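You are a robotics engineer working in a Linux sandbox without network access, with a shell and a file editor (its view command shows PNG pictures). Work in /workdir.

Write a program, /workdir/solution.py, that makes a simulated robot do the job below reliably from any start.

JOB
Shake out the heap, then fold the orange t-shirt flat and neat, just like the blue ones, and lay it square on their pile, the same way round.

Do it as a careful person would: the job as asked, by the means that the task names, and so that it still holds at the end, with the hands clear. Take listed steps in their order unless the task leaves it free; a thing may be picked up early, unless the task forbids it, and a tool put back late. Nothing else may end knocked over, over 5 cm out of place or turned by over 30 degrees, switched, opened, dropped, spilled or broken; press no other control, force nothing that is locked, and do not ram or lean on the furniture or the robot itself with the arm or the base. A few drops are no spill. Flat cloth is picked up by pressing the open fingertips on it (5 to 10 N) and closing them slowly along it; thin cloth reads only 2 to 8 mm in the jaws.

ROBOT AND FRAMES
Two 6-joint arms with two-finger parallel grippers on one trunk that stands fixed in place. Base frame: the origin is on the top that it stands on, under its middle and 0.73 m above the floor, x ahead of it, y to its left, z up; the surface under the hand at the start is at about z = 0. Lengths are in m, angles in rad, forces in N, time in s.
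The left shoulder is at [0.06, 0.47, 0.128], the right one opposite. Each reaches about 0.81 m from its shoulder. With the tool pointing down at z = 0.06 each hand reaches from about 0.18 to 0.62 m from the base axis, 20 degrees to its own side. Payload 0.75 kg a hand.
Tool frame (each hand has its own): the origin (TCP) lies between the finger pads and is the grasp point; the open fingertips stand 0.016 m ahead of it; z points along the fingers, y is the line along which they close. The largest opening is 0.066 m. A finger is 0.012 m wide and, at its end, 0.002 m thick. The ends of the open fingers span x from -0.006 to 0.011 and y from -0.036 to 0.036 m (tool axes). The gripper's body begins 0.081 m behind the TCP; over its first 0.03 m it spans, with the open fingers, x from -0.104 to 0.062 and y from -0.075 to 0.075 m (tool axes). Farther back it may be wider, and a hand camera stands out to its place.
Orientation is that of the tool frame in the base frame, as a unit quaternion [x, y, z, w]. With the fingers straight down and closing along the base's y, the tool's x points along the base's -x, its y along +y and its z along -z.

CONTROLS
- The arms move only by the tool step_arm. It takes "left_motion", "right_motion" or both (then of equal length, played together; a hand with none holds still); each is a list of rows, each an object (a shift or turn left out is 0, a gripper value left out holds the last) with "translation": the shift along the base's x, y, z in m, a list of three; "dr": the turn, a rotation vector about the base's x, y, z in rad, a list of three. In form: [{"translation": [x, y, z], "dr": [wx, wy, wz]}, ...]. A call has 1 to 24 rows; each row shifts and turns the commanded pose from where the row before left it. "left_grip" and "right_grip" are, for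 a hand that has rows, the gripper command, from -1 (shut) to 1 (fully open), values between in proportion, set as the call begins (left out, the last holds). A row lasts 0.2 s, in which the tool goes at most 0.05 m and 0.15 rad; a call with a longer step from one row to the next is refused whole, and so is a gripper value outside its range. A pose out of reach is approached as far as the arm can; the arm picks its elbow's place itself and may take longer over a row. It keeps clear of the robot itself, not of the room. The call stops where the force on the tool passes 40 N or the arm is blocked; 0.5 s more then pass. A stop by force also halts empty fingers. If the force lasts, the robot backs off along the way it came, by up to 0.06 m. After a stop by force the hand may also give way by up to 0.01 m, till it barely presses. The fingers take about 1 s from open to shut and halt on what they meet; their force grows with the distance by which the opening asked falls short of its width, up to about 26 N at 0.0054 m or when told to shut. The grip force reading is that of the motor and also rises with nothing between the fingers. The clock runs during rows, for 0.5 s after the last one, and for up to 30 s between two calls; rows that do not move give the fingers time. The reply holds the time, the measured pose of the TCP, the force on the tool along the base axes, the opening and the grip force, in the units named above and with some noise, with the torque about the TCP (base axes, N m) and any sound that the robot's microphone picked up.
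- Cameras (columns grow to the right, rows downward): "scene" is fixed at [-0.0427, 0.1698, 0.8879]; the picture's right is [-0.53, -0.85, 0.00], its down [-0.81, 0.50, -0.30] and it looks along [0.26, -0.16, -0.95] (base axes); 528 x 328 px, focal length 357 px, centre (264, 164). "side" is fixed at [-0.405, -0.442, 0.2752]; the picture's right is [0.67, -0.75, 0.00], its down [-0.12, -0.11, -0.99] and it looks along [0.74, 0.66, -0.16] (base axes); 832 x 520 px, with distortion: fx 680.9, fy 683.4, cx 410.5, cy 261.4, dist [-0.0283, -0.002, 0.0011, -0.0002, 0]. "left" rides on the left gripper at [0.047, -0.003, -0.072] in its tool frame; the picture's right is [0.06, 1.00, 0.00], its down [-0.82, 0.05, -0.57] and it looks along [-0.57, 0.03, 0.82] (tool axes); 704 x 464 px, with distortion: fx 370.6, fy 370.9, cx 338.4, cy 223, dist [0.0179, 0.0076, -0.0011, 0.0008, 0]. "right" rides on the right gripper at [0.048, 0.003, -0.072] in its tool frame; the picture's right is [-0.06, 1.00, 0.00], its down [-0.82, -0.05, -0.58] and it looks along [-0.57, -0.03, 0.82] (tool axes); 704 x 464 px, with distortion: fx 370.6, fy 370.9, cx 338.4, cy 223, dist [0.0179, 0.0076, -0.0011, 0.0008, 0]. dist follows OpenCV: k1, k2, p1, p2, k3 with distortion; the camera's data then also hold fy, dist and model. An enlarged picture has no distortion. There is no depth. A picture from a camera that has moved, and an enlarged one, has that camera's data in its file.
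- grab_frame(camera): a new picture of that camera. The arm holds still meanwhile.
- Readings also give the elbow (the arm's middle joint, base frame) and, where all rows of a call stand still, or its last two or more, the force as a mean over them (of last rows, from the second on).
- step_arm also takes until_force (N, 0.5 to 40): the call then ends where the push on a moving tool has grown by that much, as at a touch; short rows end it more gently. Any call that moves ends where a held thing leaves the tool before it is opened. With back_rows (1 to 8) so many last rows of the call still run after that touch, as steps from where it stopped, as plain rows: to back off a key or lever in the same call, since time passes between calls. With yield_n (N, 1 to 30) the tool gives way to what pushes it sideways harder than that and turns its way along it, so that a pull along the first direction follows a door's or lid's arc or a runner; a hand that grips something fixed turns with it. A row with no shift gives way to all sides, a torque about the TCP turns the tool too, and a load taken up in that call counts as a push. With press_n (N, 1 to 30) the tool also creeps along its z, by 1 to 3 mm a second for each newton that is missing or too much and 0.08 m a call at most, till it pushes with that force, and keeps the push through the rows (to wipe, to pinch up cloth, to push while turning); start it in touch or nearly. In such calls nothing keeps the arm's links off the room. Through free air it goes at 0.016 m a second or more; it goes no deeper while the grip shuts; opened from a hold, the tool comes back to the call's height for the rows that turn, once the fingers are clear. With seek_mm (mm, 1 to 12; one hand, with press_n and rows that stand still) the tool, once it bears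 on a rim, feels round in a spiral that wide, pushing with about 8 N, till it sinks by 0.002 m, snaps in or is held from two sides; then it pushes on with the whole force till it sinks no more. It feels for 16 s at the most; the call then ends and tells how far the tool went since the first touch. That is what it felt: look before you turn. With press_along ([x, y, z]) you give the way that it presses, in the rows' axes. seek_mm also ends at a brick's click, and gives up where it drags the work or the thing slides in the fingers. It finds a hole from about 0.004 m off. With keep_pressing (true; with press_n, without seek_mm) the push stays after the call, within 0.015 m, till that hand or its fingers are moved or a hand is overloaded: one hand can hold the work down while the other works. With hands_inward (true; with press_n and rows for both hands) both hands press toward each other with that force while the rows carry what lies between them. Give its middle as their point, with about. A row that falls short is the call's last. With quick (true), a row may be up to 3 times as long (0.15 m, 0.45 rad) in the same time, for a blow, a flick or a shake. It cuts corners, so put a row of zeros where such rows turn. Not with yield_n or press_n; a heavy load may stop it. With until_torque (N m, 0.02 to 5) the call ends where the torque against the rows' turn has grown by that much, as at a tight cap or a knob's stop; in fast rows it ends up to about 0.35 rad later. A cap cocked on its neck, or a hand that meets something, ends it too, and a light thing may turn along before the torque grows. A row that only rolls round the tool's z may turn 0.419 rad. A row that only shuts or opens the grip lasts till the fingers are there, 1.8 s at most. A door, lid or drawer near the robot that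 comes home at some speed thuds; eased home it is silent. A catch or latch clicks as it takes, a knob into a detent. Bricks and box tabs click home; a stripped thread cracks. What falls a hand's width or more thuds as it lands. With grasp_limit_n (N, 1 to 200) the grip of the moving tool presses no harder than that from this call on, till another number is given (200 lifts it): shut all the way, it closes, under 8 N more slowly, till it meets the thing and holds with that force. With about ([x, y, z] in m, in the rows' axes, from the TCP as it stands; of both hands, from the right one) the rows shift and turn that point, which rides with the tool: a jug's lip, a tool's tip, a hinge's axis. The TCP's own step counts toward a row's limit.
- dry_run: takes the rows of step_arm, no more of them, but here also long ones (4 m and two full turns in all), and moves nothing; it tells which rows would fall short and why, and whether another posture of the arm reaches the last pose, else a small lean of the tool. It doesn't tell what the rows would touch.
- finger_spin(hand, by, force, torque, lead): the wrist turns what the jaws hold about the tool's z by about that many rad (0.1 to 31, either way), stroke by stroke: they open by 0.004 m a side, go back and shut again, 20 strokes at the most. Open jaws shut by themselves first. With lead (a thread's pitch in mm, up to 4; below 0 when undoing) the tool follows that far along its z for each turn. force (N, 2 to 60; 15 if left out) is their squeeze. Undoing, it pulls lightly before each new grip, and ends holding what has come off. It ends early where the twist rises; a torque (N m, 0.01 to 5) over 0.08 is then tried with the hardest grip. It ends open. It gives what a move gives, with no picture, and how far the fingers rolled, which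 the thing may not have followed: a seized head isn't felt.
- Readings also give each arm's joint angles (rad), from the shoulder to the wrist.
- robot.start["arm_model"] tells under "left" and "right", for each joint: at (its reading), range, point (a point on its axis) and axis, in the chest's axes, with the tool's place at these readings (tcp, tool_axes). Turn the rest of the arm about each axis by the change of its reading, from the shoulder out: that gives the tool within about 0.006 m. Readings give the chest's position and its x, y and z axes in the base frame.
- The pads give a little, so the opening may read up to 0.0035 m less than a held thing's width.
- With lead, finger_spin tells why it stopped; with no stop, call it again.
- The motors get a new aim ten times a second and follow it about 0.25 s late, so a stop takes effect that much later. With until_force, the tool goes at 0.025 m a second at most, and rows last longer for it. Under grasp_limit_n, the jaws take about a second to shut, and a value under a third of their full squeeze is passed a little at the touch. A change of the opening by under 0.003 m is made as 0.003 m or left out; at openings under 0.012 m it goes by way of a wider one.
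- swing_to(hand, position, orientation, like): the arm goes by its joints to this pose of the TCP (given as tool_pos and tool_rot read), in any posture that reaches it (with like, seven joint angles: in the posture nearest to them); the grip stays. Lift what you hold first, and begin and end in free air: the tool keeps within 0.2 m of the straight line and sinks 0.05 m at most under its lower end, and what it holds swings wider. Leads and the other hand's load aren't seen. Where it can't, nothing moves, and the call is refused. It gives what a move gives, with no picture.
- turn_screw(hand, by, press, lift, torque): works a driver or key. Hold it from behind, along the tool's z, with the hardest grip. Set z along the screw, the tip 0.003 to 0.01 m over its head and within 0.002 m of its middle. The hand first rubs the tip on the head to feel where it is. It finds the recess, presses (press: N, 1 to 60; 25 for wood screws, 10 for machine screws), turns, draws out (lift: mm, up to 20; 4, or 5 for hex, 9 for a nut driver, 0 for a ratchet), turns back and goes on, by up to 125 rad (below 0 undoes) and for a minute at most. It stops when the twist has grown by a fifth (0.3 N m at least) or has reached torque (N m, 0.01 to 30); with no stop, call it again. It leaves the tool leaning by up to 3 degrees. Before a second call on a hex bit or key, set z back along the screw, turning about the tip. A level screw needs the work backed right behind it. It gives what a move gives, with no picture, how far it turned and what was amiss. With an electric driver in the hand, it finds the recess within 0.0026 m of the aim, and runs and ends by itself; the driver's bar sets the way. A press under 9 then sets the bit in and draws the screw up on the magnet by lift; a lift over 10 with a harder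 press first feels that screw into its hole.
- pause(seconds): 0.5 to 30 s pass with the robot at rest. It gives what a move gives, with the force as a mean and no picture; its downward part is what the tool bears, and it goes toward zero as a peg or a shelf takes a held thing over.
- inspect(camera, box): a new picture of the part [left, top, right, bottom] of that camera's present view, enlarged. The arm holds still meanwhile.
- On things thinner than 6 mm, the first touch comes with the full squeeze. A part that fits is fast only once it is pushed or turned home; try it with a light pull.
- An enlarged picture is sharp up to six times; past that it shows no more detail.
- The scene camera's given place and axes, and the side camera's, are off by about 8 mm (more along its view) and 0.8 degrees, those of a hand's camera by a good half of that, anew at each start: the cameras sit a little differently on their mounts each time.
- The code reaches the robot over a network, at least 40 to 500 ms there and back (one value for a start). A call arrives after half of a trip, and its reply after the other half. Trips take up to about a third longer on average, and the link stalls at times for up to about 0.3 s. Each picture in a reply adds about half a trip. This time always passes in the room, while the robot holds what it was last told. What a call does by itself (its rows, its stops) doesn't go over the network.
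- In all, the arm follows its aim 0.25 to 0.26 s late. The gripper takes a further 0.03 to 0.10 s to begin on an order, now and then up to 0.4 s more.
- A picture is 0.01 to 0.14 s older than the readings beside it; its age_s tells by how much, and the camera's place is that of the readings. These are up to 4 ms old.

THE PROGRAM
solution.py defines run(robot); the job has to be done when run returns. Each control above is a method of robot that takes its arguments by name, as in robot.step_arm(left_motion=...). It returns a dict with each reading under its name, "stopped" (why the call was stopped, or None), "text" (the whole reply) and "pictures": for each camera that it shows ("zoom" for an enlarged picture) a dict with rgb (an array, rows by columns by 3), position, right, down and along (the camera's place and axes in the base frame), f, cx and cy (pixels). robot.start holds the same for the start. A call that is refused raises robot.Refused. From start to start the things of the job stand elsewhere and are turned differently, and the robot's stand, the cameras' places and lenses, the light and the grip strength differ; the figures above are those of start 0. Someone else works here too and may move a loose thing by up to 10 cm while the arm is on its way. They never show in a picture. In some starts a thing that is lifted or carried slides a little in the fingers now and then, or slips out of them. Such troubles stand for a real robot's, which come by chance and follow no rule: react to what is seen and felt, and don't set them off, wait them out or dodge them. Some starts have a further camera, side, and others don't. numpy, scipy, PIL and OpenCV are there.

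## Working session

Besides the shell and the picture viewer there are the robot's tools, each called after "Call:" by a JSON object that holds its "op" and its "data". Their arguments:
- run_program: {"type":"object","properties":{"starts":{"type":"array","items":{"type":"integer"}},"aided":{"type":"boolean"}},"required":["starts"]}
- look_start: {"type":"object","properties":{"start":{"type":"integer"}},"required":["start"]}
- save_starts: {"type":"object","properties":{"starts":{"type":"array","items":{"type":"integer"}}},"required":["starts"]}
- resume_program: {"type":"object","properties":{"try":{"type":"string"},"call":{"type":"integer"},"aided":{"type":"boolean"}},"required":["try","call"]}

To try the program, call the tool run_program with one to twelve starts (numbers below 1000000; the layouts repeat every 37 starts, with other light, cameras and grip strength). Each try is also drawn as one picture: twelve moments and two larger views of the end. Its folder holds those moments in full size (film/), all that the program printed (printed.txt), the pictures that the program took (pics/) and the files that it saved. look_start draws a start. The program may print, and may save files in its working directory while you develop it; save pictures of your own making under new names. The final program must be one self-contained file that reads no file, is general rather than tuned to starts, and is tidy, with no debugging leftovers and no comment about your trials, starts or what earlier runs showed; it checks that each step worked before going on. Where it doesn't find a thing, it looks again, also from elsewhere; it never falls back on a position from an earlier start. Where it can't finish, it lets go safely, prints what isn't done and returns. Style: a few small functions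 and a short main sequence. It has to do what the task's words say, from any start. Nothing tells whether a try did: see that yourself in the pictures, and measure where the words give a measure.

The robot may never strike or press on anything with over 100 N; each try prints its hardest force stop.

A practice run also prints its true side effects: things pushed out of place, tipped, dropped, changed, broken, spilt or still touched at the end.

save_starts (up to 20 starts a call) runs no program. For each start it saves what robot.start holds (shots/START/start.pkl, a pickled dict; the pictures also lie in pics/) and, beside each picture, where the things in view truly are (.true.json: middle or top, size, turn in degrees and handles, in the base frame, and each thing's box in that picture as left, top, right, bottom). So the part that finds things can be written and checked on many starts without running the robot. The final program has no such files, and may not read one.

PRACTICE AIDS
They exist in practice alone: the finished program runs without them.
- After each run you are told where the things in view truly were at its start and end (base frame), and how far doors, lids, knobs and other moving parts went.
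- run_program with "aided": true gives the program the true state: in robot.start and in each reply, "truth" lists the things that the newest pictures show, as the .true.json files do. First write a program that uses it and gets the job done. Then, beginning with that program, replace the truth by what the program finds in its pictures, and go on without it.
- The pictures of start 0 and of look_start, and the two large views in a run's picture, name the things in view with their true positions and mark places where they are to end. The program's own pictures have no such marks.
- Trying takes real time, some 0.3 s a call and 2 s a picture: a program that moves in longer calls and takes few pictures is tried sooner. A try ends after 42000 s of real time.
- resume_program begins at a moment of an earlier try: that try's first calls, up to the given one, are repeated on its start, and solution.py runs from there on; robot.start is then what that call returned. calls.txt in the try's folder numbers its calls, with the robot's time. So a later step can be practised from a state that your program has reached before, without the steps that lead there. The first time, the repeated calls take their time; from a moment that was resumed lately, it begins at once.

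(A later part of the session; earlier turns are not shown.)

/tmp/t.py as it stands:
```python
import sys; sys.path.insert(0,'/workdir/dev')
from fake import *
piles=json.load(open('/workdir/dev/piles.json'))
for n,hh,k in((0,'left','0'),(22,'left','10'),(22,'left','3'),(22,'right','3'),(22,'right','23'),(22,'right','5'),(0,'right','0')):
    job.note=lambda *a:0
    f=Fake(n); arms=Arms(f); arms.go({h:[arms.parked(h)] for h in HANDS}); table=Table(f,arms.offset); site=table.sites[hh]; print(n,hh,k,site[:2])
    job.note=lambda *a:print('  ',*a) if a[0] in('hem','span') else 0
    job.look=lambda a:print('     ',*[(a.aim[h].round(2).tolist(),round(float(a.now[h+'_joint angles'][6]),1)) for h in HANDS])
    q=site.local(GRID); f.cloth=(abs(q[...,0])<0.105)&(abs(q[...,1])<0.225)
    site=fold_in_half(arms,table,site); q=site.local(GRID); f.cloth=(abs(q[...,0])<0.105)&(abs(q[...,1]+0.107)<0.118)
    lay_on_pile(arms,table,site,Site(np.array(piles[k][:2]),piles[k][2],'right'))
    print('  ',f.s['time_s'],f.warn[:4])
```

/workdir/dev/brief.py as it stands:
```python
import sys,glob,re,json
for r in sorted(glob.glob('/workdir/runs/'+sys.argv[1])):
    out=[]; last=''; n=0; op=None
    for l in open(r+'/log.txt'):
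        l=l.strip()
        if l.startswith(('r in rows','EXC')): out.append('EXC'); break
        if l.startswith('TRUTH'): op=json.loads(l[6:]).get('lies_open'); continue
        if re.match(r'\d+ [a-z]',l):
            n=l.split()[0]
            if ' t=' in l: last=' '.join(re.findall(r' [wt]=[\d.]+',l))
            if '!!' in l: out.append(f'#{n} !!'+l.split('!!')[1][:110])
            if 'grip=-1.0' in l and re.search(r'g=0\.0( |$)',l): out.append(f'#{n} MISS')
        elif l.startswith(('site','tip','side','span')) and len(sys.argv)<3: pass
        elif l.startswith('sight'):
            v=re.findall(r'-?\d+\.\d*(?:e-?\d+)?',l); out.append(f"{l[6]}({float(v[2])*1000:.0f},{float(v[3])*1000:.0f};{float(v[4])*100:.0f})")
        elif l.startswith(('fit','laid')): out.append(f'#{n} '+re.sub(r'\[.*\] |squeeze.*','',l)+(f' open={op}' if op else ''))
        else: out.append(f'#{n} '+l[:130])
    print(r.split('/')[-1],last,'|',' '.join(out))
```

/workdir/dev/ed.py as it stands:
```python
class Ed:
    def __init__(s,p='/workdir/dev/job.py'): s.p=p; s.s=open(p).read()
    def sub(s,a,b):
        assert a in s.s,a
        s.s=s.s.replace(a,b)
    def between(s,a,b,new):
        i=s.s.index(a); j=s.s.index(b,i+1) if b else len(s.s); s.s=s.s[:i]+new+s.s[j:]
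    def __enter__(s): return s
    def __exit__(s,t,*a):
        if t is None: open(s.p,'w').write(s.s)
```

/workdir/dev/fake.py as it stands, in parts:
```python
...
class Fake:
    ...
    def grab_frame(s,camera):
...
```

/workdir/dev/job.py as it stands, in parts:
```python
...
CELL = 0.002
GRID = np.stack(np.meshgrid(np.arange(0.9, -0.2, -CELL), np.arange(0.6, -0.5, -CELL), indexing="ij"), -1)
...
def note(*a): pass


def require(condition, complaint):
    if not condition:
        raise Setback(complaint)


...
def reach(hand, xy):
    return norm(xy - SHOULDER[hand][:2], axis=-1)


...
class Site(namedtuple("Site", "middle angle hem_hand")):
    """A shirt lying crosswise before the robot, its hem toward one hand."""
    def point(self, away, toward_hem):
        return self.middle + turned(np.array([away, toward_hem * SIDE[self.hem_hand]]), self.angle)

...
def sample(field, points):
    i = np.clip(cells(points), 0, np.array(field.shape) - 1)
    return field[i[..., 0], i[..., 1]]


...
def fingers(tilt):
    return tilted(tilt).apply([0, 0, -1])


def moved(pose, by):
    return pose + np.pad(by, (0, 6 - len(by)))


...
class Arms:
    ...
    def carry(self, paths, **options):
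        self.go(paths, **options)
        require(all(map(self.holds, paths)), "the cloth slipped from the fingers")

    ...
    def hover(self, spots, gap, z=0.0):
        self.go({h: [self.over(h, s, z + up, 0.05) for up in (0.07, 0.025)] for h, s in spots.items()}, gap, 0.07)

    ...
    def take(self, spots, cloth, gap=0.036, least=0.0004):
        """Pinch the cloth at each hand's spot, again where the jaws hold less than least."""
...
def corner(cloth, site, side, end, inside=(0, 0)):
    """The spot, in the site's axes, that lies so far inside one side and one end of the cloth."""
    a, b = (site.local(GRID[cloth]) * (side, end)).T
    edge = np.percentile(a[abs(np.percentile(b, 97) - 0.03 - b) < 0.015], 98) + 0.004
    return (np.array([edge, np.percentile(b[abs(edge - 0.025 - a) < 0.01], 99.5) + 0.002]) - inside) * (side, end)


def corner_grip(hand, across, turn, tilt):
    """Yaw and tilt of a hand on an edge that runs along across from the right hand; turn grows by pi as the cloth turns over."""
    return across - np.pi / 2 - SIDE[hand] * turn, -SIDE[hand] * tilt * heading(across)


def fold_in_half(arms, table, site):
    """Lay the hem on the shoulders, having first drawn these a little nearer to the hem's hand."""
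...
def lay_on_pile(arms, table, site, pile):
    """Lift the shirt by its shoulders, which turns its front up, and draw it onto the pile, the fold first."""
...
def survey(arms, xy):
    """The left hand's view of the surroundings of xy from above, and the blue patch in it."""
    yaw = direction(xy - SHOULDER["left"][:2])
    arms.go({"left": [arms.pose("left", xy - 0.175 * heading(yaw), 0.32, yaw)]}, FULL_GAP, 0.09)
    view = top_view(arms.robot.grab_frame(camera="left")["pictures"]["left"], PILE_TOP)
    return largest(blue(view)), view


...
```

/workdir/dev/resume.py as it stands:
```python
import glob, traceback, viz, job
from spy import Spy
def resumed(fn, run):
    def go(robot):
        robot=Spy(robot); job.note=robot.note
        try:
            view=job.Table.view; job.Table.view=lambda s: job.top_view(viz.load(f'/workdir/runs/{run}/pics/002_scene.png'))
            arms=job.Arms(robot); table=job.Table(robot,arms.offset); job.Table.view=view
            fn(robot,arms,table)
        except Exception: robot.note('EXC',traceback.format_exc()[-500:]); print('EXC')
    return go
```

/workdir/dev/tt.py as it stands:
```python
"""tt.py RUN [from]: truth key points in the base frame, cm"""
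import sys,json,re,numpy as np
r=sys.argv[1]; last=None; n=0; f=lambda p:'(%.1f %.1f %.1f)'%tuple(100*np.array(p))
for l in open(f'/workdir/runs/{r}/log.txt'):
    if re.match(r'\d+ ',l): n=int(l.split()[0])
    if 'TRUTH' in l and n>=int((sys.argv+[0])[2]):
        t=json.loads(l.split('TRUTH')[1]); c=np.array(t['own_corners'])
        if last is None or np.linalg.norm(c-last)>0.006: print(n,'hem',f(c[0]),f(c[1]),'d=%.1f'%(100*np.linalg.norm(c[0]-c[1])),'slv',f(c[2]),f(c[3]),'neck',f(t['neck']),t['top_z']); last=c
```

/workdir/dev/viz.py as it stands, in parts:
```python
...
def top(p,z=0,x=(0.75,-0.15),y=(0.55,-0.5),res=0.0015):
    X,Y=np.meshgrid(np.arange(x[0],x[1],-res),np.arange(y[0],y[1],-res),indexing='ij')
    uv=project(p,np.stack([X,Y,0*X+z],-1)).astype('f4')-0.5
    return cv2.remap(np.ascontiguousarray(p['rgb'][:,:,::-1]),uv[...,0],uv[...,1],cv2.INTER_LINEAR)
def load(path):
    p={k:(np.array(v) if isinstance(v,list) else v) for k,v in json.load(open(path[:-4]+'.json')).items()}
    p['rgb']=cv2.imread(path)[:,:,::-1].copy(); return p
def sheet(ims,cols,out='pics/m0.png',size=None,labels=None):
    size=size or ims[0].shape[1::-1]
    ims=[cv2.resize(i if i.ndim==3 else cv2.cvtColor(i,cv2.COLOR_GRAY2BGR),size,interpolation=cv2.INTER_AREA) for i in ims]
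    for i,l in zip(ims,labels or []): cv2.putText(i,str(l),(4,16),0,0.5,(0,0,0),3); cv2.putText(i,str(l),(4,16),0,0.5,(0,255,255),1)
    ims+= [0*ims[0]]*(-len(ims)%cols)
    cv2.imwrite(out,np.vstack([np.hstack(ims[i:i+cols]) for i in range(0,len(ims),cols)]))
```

```bash
cd /workdir; python3 dev/brief.py '031*' | sed -E 's/ [lr]\([-0-9,;]+\)//g' | cut -c1-1100
```

```text
031_start12  w=3877  t=270.7 | #39 SETBACK the shirt hangs bunched up #64 fit 1.32 area 0.117 open=0.64 #73 laid 1.47 short 0.074 print True  open=0.73 #76 fit 2.6 area 0.141 open=0.76 #99 fit 0.74 area 0.107 open=0.6 #108 laid 0.52 short 0.042 print False  open=0.79 #112 laid 0.71 short 0.028 print False  open=0.78 #115 fit 2.26 area 0.147 open=0.79 #120 EXC _motion": r for h, r in rows.items()}, **grips, **options) #120 ~~~~~~~~~~~~~~~~~~~^^^^^^^^^^^^^^^^^^^^^^^^^^^^^^^^^^^^^^^^^^^^^^^^^^^^^^^^^^^^^^^^^^^ #120 File "/workdir/dev/spy.py", line 16, in w #120 if s.last['time_s']-s.start['time_s']>s.limit and name=='step_arm': raise TimeoutError #120 ^^^^^^^^^^^^^^^^^^ #120 TimeoutError #120 
031_start13  w=3784  t=276.2 | #26 fit 2.12 area 0.073 open=0.38 #49 fit 0.6 area 0.135 open=0.69 #58 laid 0.7 short 0.045 print False  open=0.84 #62 laid 0.35 short 0.03 print False  open=0.86 #65 fit 1.23 area 0.168 open=0.86 #74 laid 1.14 short 0.087 print True  open=0.8 #77 fit 1.94 area 0.156 open=0.8 #100 fit 0.51 area 0.138 open=0.71 #109 laid 0.37 short 0.029 print True  open=0.85 #112 fit 1.08 area 0.167 open=0.85 #121 laid 0.51 short 0.003 print False  open=0.93 #121 flap right [-0.148  0.215  0.102  0.058] #121 flap left [-0.217 -0.125  0.102 -0.017] #124 fit 0.45 area 0.153 open=0.79 #129 flap right [0.161 0.222 0.09  0.034] #129 flap left [ 0.248 -0.115  0.09  -0.041] #129 EXC _motion": r for h, r in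 rows.items()}, **grips, **options) #129 ~~~~~~~~~~~~~~~~~~~^^^^^^^^^^^^^^^^^^^^^^^^^^^^^^^^^^^^^^^^^^^^^^^^^^^^^^^^^^^^^^^^^^^ #129 File "/workdir/dev/spy.py", line 16, in w #129 if s.last['time_s']-s.start['time_s']>s.limit and name=='step_arm': raise TimeoutError #129 ^^^^^^^^^^^^^^^^^^ #129 TimeoutError #129 
031_start15  w=1651  t=134.5 | #26 fit 1.29 area 0.081 open=0.46 #29 SETBACK the cloth is not where it was seen #31 fit 1.3 area 0.081 open=0.46 #54 fit 0.43 area 0.125 open=0.72 #59 MISS #62 SETBACK the cloth is not where it was seen
031_start16  w=3911  t=270.6 | #26 fit 0.56 area 0.108 open=0.61 #35 laid 1.28 short 0.041 print False  open=0.77 #39 laid 1.16 short 0.03 print False  open=0.78 #42 fit 2.3 area 0.143 open=0.79 #65 fit 0.57 area 0.135 open=0.75 #74 laid 0.46 short 0.049 print True  open=0.82 #77 fit 1.89 area 0.149 open=0.83 #100 fit 0.62 area 0.12 open=0.67 #109 laid 0.61 short 0.027 print True  open=0.85 #112 fit 1.42 area 0.157 open=0.87 #121 laid 0.47 short 0.019 print False  open=0.88 #121 flap right [-0.121  0.211  0.102  0.058] #121 flap left [-0.207 -0.114  0.102 -0.017] #122 EXC _motion": r for h, r in rows.items()}, **grips, **options) #122 ~~~~~~~~~~~~~~~~~~~^^^^^^^^^^^^^^^^^^^^^^^^^^^^^^^^^^^^^^^^^^^^^^^^^^^^^^^^^^^^^^^^^^^ #122 File "/workdir/dev/spy.py", line 16, in w #122 if s.last['time_s']-s.start['time_s']>s.limit and name=='step_arm': raise TimeoutError #122 ^^^^^^^^^^^^^^^^^^ #122 TimeoutError #122 
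031_start19  w=2443  t=175.1 | #26 fit 1.34 area 0.087 open=0.5 #50 fit 0.24 area 0.119 open=0.68 #59 laid 0.7 short 0.007 print False  open=0.88 #59 flap left [-0.118  0.218  0.102  0.058] #59 flap right [-0.219 -0.122  0.102 -0.017] #62 fit 0.75 area 0.124 open=0.7 #67 flap left [0.152 0.221 0.115 0.084] #67 flap right [ 0.207 -0.111  0.115  0.009] #75 MISS #78 SETBACK the cloth is not where it was seen #79 !! right hand out of reach, approached as far as the arm can: row 1 (row 1: the arm can't take that pose from th #79 EXC ^^^^^^^^^^^^^^^^^^^^ #79 File "/workdir/dev/job.py", line 388, in call #79 require(all(norm((ends[h] - self.aim[h])[:2]) < 0.03 for h in ends), "an arm fell short of its aim") #79 ~~~~~~~^^^^^^^^^^^^^^^^^^^^^^^^^^^^^^^^^^^^^^^^^^^^^^^^^^^^^^^^^^^^^^^^^^^^^^^^^^^^^^^^^^^^^^^^^^^^^ #79 File "/workdir/dev/job.py", line 39, in require #79 raise Setback(complaint) #79 job.Setback: an arm fell short of its aim #79 
031_start22  w=3454  t=271.8 | #26 fit 0.97 area 0.119 open=0.66 #35 laid 1.56 short 0.068 print True  open=0.78 #38 fit 2.82 area 0.143 open=0.78 #61 fit 1.18 area 0.127 open=0.7 #70 laid 1.52 short 0.036 print True  open=0.72 #73 fit 3.45 area 0.131 open=0.72 #96 fit 0.51 area 0.115 open=0.64 #105 laid 0.99 short 0.06 print True  open=0.82 #108 fit 2.01 area 0.151 open=0.83 #118 EXC _motion": r for h, r in rows.items()}, **grips, **options) #118 ~~~~~~~~~~~~~~~~~~~^^^^^^^^^^^^^^^^^^^^^^^^^^^^^^^^^^^^^^^^^^^^^^^^^^^^^^^^^^^^^^^^^^^ #118 File "/workdir/dev/spy.py", line 16, in w #118 if s.last['time_s']-s.start['time_s']>s.limit and name=='step_arm': raise TimeoutError #118 ^^^^^^^^^^^^^^^^^^ #118 TimeoutError #118 
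031_start23  w=2558  t=185.9 | #26 fit 0.56 area 0.12 open=0.65 #35 laid 0.28 short 0.009 print True  open=0.87 #38 fit 1.29 area 0.162 open=0.87 #47 laid 0.33 short 0.006 print False  open=0.92 #47 flap left [-0.151  0.201  0.102  0.058] #47 flap right [-0.229 -0.144  0.102 -0.017] #50 fit 0.2 area 0.14 open=0.75 #55 flap left [0.158 0.219 0.102 0.057] #55 flap right [ 0.246 -0.125  0.102 -0.018] #61 SETBACK the cloth is not where it was seen #63 fit 1.06 area 0.098 open=0.53 #72 laid 0.28 short 0.007 print False  open=0.7 #72 flap left [-0.072  0.219  0.102  0.058] #72 flap right [-0.098 -0.134  0.102 -0.017] #75 fit 0.21 area 0.117 open=0.63 #80 flap left [0.157 0.218 0.131 0.116] #80 flap right [ 0.241 -0.121  0.131  0.041] #88 hem [[-0.034, 0.236], [0.122, 0.236]] [[-0.057, -0.187], [0.1, -0.182]] 0.086 #90 !! left hand out of reach, approached as far as the arm can: row 13 (row 13: the arm would meet the robot's body #90 SETBACK an arm fell short of its aim #91 !! the left forearm leant on something, up to 34 N | hardest press of base, trunk or arm so far: 34 N | stopped  #91 E
031_start3  w=3765  t=272.6 | #26 fit 0.69 area 0.118 open=0.67 #35 laid 0.47 short 0.025 print False  open=0.78 #39 laid 1.23 short 0.058 print False  open=0.77 #42 fit 2.68 area 0.139 open=0.78 #66 fit 1.27 area 0.097 open=0.54 #89 fit 1.76 area 0.081 open=0.46 #102 SETBACK the shirt hangs bunched up #127 fit 1.94 area 0.07 open=0.4 #129 EXC _motion": r for h, r in rows.items()}, **grips, **options) #129 ~~~~~~~~~~~~~~~~~~~^^^^^^^^^^^^^^^^^^^^^^^^^^^^^^^^^^^^^^^^^^^^^^^^^^^^^^^^^^^^^^^^^^^ #129 File "/workdir/dev/spy.py", line 16, in w #129 if s.last['time_s']-s.start['time_s']>s.limit and name=='step_arm': raise TimeoutError #129 ^^^^^^^^^^^^^^^^^^ #129 TimeoutError #129 
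031_start4  w=2769  t=186.4 | #26 fit 0.22 area 0.111 open=0.63 #35 laid 0.29 short 0.005 print True  open=0.93 #38 fit 0.6 area 0.165 open=0.95 #47 laid 0.33 short 0.003 print False  open=0.93 #47 flap left [-0.13   0.225  0.102  0.058] #47 flap right [-0.219 -0.121  0.102 -0.017] #50 fit 0.14 area 0.13 open=0.76 #55 flap left [0.158 0.219 0.105 0.064] #55 flap right [ 0.243 -0.12   0.105 -0.011] #63 hem [[-0.074, 0.224], [0.073, 0.21]] [[-0.071, -0.194], [0.075, -0.21]] 0.036 #70 collar [0.3 0.4 0.5 1.9] #77 pile [0.506 0.184] 49.5 #96 DONE
031_start5  w=983  t=74.2 | #26 fit 1.04 area 0.091 open=0.51 #29 SETBACK the cloth is not where it was seen #31 fit 1.03 area 0.091 open=0.51 #34 SETBACK the cloth is not where it was seen
031_start6  w=3357  t=258.1 | #26 fit 0.59 area 0.112 open=0.63 #35 laid 0.84 short 0.04 print False  open=0.81 #39 laid 0.83 short 0.023 print False  open=0.84 #42 fit 2.05 area 0.153 open=0.84 #65 fit 0.51 area 0.114 open=0.64 #74 laid 0.26 short 0.007 print False  open=0.87 #74 flap left [-0.1    0.233  0.102  0.058] #74 flap right [-0.212 -0.104  0.102 -0.017] #77 fit 0.26 area 0.133 open=0.73 #81 !! stopped in row 13 (left hand): the force on the tool passed its limit at 52 N (the readings are from after th #83 flap left [0.154 0.217 0.106 0.065] #83 flap right [ 0.258 -0.116  0.106 -0.01 ] #91 hem [[-0.064, 0.221], [0.095, 0.226]] [[-0.071, -0.187], [0.089, -0.19]] 0.059 #98 collar [0.5 0.6 0.7 2. ] #105 pile [0.565 0.223] 45.3 #119 DONE
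031_start9  w=3783  t=259.4 | #49 fit 0.77 area 0.111 open=0.61 #65 !! left hand out of reach, approached as far as the arm can: row 4 (row 4: the arm would meet the robot's body;  #72 fit 0.9 area 0.109 open=0.6 #77 MISS #86 laid 0.55 short 0.011 print False  open=0.78 #86 flap left [-0.113  0.136  0.102  0.058] #86 flap right [-0.139 -0.153  0.102 -0.017] #89 fit 0.74 area 0.135 open=0.71 #94 MISS #99 flap left [0.158 0.216 0.116 0.086] #99 flap right [ 0.24  -0.12   0.116  0.011] #107 hem [[-0.06, 0.213], [0.097, 0.227]] [[-0.05, -0.173], [0.107, -0.182]] 0.073 #114 collar [0.  0.1 0.1 1.5] #121 pile [0.418 0.111] 54.7 #135 DONE
```

```bash
cd /workdir; ls runs | tail -13 | tr '\n' ' '; cp dev/job.py dev/job_v8_031.py; sed -i "s/if l.startswith('r in rows'): break/if l.startswith(('r in rows','EXC')): out.append('EXC'); break/" dev/brief.py; python3 - <<'E'
import sys; sys.path.insert(0,'/workdir/dev')
from viz import *
ims=[];L=[]
for n in (4,6,9):
    d=f'/workdir/runs/031_start{n}/pics/'
    for f in sorted(glob.glob(d+'*_scene.png'))[-3:]:
        ims.append(top(load(f),z=0.015,x=(0.48,0.0),y=(0.32,-0.32),res=0.0016)); L.append(f'{n}:'+os.path.basename(f)[:3])
    ims.append(cv2.imread(sorted(glob.glob(d+'*_left.png'))[-1])[0:390,80:600]); L.append('end')
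os.remove('/workdir/pics/m0.png'); sheet(ims,4,'/workdir/pics/m0.png',size=(360,270),labels=L)
E
for n in 4 6 9; do dev/lg 031_start$n 200 | sed 's/ F\[[^]]*\]//g' | sed -n '/^pile/,$p' | grep -e 'n=2[0-9]' -e sight | cut -c1-130; echo; done
```

```text
030_start0 031_start12 031_start13 031_start15 031_start16 031_start19 031_start22 031_start23 031_start3 031_start4 031_start5 031_start6 031_start9 sight left [ 0.317 -0.192] [0.01 0.01] 0.073
sight right [ 0.171 -0.208] [0.026 0.002] 0.003
83  press_n=5 t=164.5 L[0.3162,-0.1769,0.0185] q=2.9 n=25 g=0.0045 R[0.1935,-0.2051,0.019] q=2.2 n=16 g=0.0074
sight left [ 0.314 -0.19 ] [-0.006  0.01 ] 0.108

sight left [ 0.328 -0.117] [ 0.    -0.002] 0.011
sight right [ 0.144 -0.163] [0.004 0.   ] 0.021
111  press_n=5 t=241.8 L[0.3161,-0.1193,0.0271] q=2.8 n=22 g=0.0057 R[0.1542,-0.1601,0.0233] q=2.2 n=27 g=0.0078
113  t=247.9 L[0.7016,0.2004,0.2936] q=1.6 n=19 g=0.0051 R[0.5848,0.0685,0.2861] q=-0.3 n=25 g=0.0071
115  t=252.7 L[0.5765,0.3299,0.0927] q=-0.4 n=20 g=0.005 R[0.4574,0.1946,0.0806] q=-1.2 n=24 g=0.0069

sight left [ 0.241 -0.109] [-0.006 -0.014] 0.005
sight right [ 0.09  -0.125] [ 0.006 -0.008] 0.016
127  press_n=5 t=245.9 L[0.2416,-0.1136,0.0224] q=2.8 n=26 g=0.005 R[0.0925,-0.14,0.0176] q=2.7 n=26 g=0.0046
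129  t=250.9 L[0.5613,0.1177,0.2995] q=1.5 n=26 g=0.0044 R[0.4658,-0.0383,0.3053] q=-0.4 n=26 g=0.0043
131  t=254.7 L[0.4115,0.227,0.0792] q=-0.4 n=26 g=0.0042 R[0.3098,0.0735,0.0937] q=-0.8 n=26 g=0.0042
```

View /workdir/pics/m0.png

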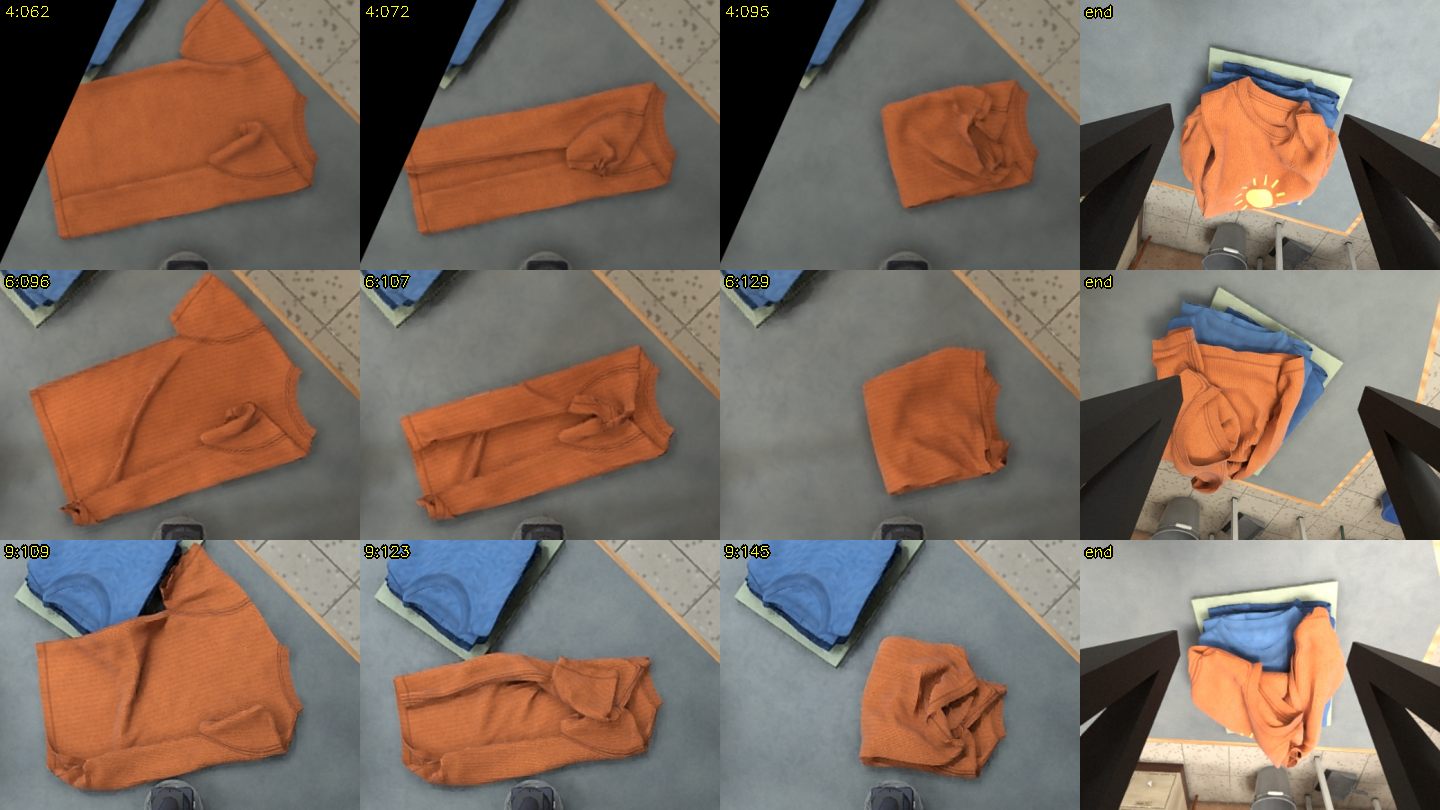

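```bash
cd /workdir; for n in 4 9 6; do dev/lg 031_start$n 200 | sed 's/ F\[[^]]*\]//g' | grep -B4 -A3 '^hem' | grep -v '^hem' | cut -c1-120; done; python3 dev/tt.py 031_start4 57 | head -6; python3 dev/tt.py 031_start9 106 | head -5;  python3 dev/tt.py 031_start6 90 | head -5; python3 - <<'E'
import sys; sys.path.insert(0,'/workdir/dev')
from viz import *
ims=[];L=[]
for n in (3,6,12,13,16,22):
    d=f'/workdir/runs/031_start{n}/'; fs=sorted(glob.glob(d+'pics/*_scene.png')); k=0; pend=False; c=0
    fs=[f for f in fs if not f.endswith('000_scene.png')]
    for l in open(d+'log.txt'):
        if 'grab_frame camera=scene' in l: k+=1
        if l.startswith('laid'): pend=True
        if l.startswith('flap'): pend=False
        if l.startswith('fit') and pend:
            pend=False; c+=1
            if c<=3: ims.append(top(load(fs[k-1]),z=0.01,x=(0.56,-0.1),y=(0.36,-0.36),res=0.002)); L.append(f'{n}:'+l.split(']')[1].split()[0])
os.remove('/workdir/pics/m0.png'); sheet(ims,7,'/workdir/pics/m0.png',size=(226,207),labels=L)
E
```

```text
sight left [0.081 0.203] [0.024 0.004] 0.004
sight right [0.232 0.218] [0.008 0.036] 0.034
62  press_n=5 t=128.0 L[0.0993,0.2043,0.0232] q=2.5 n=0 g=0.039 R[0.2328,0.2381,0.0146] q=-0.0 n=0 g=0.0397
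63  press_n=5 t=134.4 L[0.0996,0.2041,0.0222] q=2.5 n=9 g=0.0042 R[0.2306,0.24,0.0144] q=-0.0 n=15 g=0.0045
64  t=135.9 L[0.0926,0.2388,0.0643] q=2.4 n=8 g=0.0042 R[0.2183,0.2686,0.0435] q=-0.5 n=25 g=0.0042
65  t=140.6 L[0.1782,-0.1591,0.037] q=1.2 n=8 g=0.0042 R[0.314,-0.1225,0.0268] q=-2.8 n=25 g=0.0038
66   t=145.0 L[0.3074,0.4206,0.1929] q=-0.0 n=0 g=0.0352 R[0.2944,-0.3836,0.1954] q=-0.0 n=0 g=0.0346
sight left [0.068 0.219] [-0.006 -0.014] 0.005
sight right [0.23  0.246] [-0.004 -0.036] 0.044
106  press_n=5 t=214.5 L[0.0577,0.2044,0.0178] q=2.5 n=1 g=0.0406 R[0.2184,0.1956,0.0154] q=-0.0 n=0 g=0.0398
107  press_n=5 t=217.3 L[0.059,0.2045,0.0171] q=2.5 n=26 g=0.0022 R[0.218,0.1983,0.0145] q=-0.0 n=25 g=0.0049
108  t=218.8 L[0.0545,0.276,0.0671] q=2.5 n=26 g=0.0022 R[0.2087,0.2581,0.0446] q=-0.3 n=26 g=0.0047
109  t=223.2 L[0.0917,-0.1004,0.0392] q=1.1 n=26 g=0.0022 R[0.257,-0.1296,0.0274] q=-2.8 n=26 g=0.0042
110   t=227.6 L[0.2818,0.4052,0.1933] q=-0.0 n=0 g=0.0352 R[0.2837,-0.4578,0.1979] q=-0.0 n=0 g=0.0352
sight left [0.051 0.185] [-0.018 -0.006] 0.038
sight right [0.208 0.231] [0.008 0.004] 0.035
90  press_n=5 t=205.3 L[0.0324,0.1751,0.0184] q=2.7 n=0 g=0.0402 R[0.2166,0.2244,0.0211] q=-0.0 n=0 g=0.0394
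91  press_n=5 t=208.4 L[0.0348,0.1747,0.019] q=2.7 n=29 g=0.0046 R[0.2119,0.2267,0.0217] q=-0.0 n=29 g=0.0034
92  t=210.2 L[0.0214,0.2294,0.066] q=2.7 n=29 g=0.0044 R[0.1952,0.2773,0.0424] q=-0.6 n=29 g=0.0031
93  t=215.2 L[0.1326,-0.1516,0.0382] q=1.3 n=29 g=0.0044 R[0.3218,-0.1018,0.0292] q=-2.8 n=29 g=0.003
94   t=220.0 L[0.2735,0.4112,0.1949] q=0.0 n=0 g=0.0354 R[0.3004,-0.4134,0.1923] q=-0.0 n=0 g=0.035
57 hem (14.3 23.5 0.7) (19.6 24.4 2.2) d=5.6 slv (18.9 -10.8 1.8) (28.2 -11.0 0.5) neck (27.2 -21.6 0.2) 0.035
62 hem (14.3 23.6 0.7) (19.7 24.8 1.7) d=5.6 slv (18.9 -10.8 1.8) (28.2 -11.0 0.5) neck (27.2 -21.6 0.2) 0.035
63 hem (13.9 24.2 0.7) (20.7 25.1 1.5) d=6.9 slv (19.0 -10.0 1.7) (28.4 -10.1 0.5) neck (27.5 -20.8 0.2) 0.034
64 hem (12.9 27.7 4.1) (20.3 27.6 4.4) d=7.4 slv (17.5 -6.5 1.7) (26.9 -6.6 0.5) neck (26.0 -17.4 0.2) 0.06
65 hem (22.9 -17.4 3.3) (31.7 -11.1 0.5) d=11.2 slv (18.9 -12.0 0.8) (28.2 -11.1 0.4) neck (27.4 -21.6 0.2) 0.056
66 hem (23.9 -18.4 1.8) (32.0 -11.5 0.9) d=10.7 slv (19.3 -11.9 1.0) (28.5 -11.4 0.5) neck (27.4 -22.0 0.2) 0.058
106 hem (7.3 12.5 0.9) (19.3 23.3 1.7) d=16.2 slv (23.2 -15.0 1.2) (17.8 -15.7 0.5) neck (24.4 -20.5 0.2) 0.045
107 hem (7.1 13.9 0.9) (21.1 22.9 1.9) d=16.7 slv (22.8 -14.3 1.2) (17.3 -15.1 0.5) neck (24.0 -19.9 0.2) 0.042
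108 hem (6.8 21.8 2.3) (19.9 28.9 5.0) d=15.1 slv (20.1 -7.7 1.2) (14.6 -8.2 0.5) neck (20.9 -13.4 0.2) 0.073
109 hem (12.5 -4.6 2.4) (22.7 -13.4 1.0) d=13.5 slv (20.0 -13.9 1.1) (14.0 -12.6 0.5) neck (19.0 -19.0 0.2) 0.056
126 hem (12.9 -4.5 2.4) (22.9 -13.8 0.9) d=13.7 slv (20.1 -14.2 0.9) (14.0 -12.6 0.5) neck (19.0 -19.2 0.2) 0.051
90 hem (8.3 19.7 2.7) (16.1 22.7 0.7) d=8.6 slv (21.5 -11.7 4.3) (24.6 -8.1 0.9) neck (25.9 -21.1 0.2) 0.044
91 hem (8.7 19.6 2.6) (17.5 23.8 1.0) d=9.9 slv (21.0 -10.6 4.4) (24.0 -7.1 0.9) neck (25.2 -20.3 0.2) 0.045
92 hem (7.6 24.5 7.2) (16.7 28.7 3.6) d=10.6 slv (19.0 -5.3 4.4) (22.0 -2.0 0.9) neck (23.0 -15.2 0.2) 0.084
93 hem (16.3 -18.1 3.3) (30.9 -9.9 0.5) d=17.0 slv (20.7 -12.2 1.4) (22.5 -4.2 1.0) neck (23.1 -17.1 0.2) 0.057
94 hem (16.9 -19.5 0.4) (31.0 -11.0 1.0) d=16.5 slv (20.9 -12.3 1.9) (22.7 -4.3 1.0) neck (22.9 -17.4 0.2) 0.039
```

View /workdir/pics/m0.png

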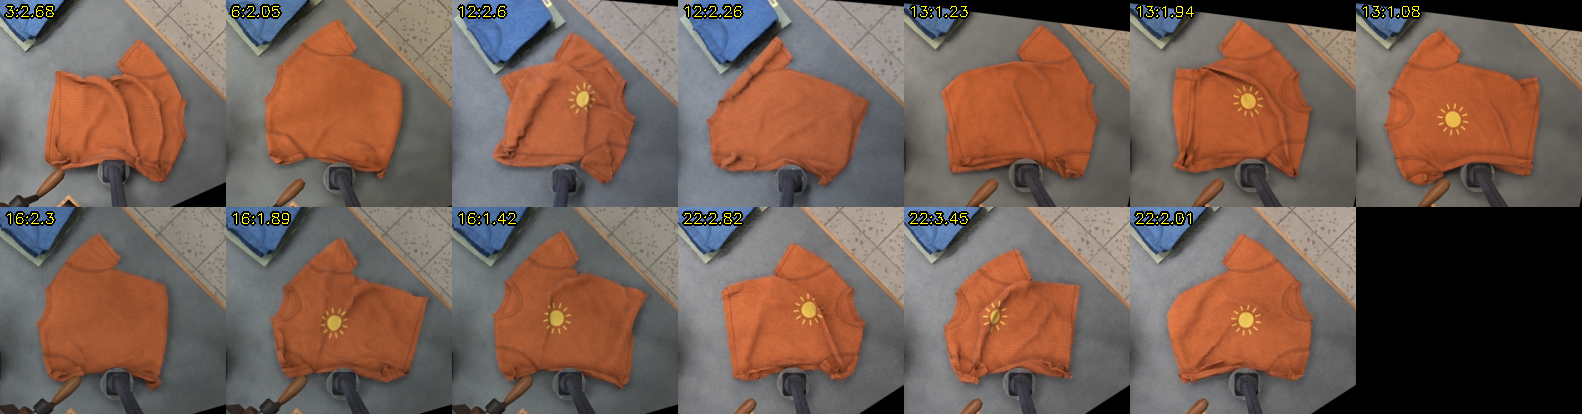

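```bash
cd /workdir; for n in 5 15 19 23; do dev/lg 031_start$n 200 | sed 's/ F\[[^]]*\]//g' | grep -B2 'SETBACK the cloth is not' | cut -c1-110 | head -3; done; grep -n . runs/031_start4/calls.txt | sed -n 56,59p; cat > /tmp/e.py <<'E'
from ed import Ed
with Ed() as e:
    e.between('        require(found[known].sum() > 30','    def hover(','''        if found[known].sum() < 60:
            return
        steps = np.arange(-0.04, 0.041, CELL)
        shifts = np.stack(np.meshgrid(steps, steps), -1).reshape(-1, 2)
        wrong = (sample(cloth, GRID[known][::3] - self.offset[hand] - shifts[:, None]) != found[known][::3]).mean(1)
        best = np.argmin(wrong + 30 * np.sum(shifts ** 2, 1))
        slant = (xy + self.offset[hand] - pic["position"][:2]) / (pic["position"][2] - z)
        doubt = np.clip(norm(slant) - 0.7, 0, 1) * (shifts[best] @ slant) / (slant @ slant)  # seen aslant, raised cloth seems farther off
        if wrong[best] < 0.2:
            self.offset[hand] = np.clip(self.offset[hand] + shifts[best] - doubt * slant, -0.05, 0.05)
        note("sight", hand, xy.round(3), self.offset[hand].round(3), round(wrong[best], 3))

    def over(self, hand, spot, z, back=0.0):
        xy, yaw, *tilt = spot
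        pose = self.pose(hand, xy, z, yaw, *tilt)
        if reach(hand, xy + self.offset[hand]) > 0.59:  # only fingers that close across their lean both meet the table
            level = self.pose(hand, xy, z)[3]
            pose = self.pose(hand, xy, z, level + np.pi * np.fix((pose[3] - level) / 2.2), *tilt)
        return moved(pose, -back * fingers(pose[4:]))

''')
    e.sub('0.303, 0.57,','0.303, 0.58,')
    e.between('    spots = {h: (site.point(*corner(cloth, site, side, 1, (0.018','    require(arms.take(spots, cloth, 0.04), "the hem','''    turns, tilts = {near: (1.1, 2.1), far: (-np.pi, -0.1)}, {near: (0.2, 0.25), far: (0.1, 0.8)}

    def grip(hand, part):
        yaw, tilt = corner_grip(hand, across, np.interp(part, (0, 0.9), turns[hand]), np.interp(part, (0, 0.5), tilts[hand]))
        return yaw, tilt + (hand == far) * part * (site.point(0, -0.4) - site.middle)
    spots = {h: (site.point(*corner(cloth, site, side, 1, (0.016, 0.016))), *grip(h, 0)) for h, side in sides.items()}
''')
    e.between('''        paths[h] = [arms.pose(h, site.point(*start), 0.05''','''    arms.carry({h: path[:1]''','''        way = (0, 0.075, 0), (0.2, 0.15, 0), (0.5, 0.17, 0.004), (0.78, 0.135, 0.012), (0.95, 0.07, 0.014), (1, 0.027, -0.002)
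        paths[h] = [arms.pose(h, site.point(*start + (end - start) * part - (sides[h] * inward, 0)), z, *grip(h, part)) for part, z, inward in way]
''')
    e.sub('site, paths = site._replace(middle=site.point(0, pull)), {}','site, paths, starts = site._replace(middle=site.point(0, pull + 0.012)), {}, starts - (0, 0.012)')
    e.sub('(0.022, 0.036 + lower[h]))), corner_grip(h, across, turn, 0)[0])','(0.02, 0.04 + lower[h]))), *corner_grip(h, across, turn, 0.25))')
E
PYTHONPATH=dev python3 /tmp/e.py; python3 /tmp/t.py | grep '^   [0-9]' | cut -c1-150; cat > solution.py <<'E'
import sys; sys.path.insert(0,'/workdir/dev')
from job import *
import job
from resume import resumed
def f(robot,arms,table):
    arms.offset.update({'left':np.array([0.016,0.006]),'right':np.array([0.014,0.008])})
    site=Site(np.array([0.2,-0.003]),0.2,'left')
    job.look=lambda a:[robot.grab_frame(camera=c) for c in("scene",)]
    site=fold_in_half(arms,table,site)
    pile=Site(np.array([0.507,0.178]),np.radians(52),'right')
    lay_on_pile(arms,table,site,pile)
    survey(arms,pile.middle)
run=resumed(f,'031_start4')
E
grep '^fit' runs/031_start4/log.txt | tail -1; ls runs/031_start4/pics/*scene.png | head -2
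```

```text
27   t=62.5 L[0.4441,0.0422,0.0883] q=-1.6 n=0 g=0.035 R[0.2035,-0.2007,0.0985] q=0.3 n=0 g=0.0353
sight left [0.452 0.054] [-0.002 -0.016] 0.01
SETBACK the cloth is not where it was seen
27   t=58.4 L[0.3982,0.0797,0.0986] q=-1.1 n=0 g=0.0352 R[0.2586,-0.2311,0.1018] q=-0.3 n=0 g=0.0348
sight left [0.406 0.086] [-0.008  0.004] 0.006
SETBACK the cloth is not where it was seen
77   t=173.8 R[0.2371,0.2319,0.045] q=-0.4 n=0 g=0.04
sight right [0.222 0.256] [0.07  0.074] 0.234
SETBACK the cloth is not where it was seen
sight left [0.107 0.228] [-0.002 -0.016] 0.011
sight right [0.273 0.262] [0.042 0.04 ] 0.204
SETBACK the cloth is not where it was seen
56:56 118.9 s step_arm
57:57 121.9 s step_arm
58:58 122.1 s grab_frame
59:59 124.8 s step_arm
   40.0 []
   42.4 []
   41.5 []
   42.5 []
   42.5 [(33.2, 'r', [0.6, 0.23, -0.0, 0.58], [0.61, 0.08, 0.3]), (34.8, 'r', [0.6, 0.22, -0.0, 0.58], [0.61, 0.09, 0.28])]
   42.8 []
   41.8 []
fit [0.198, -0.004, 0.207, 3.143, 0.097] 0.14 area 0.13
runs/031_start4/pics/000_scene.png
runs/031_start4/pics/002_scene.png
```

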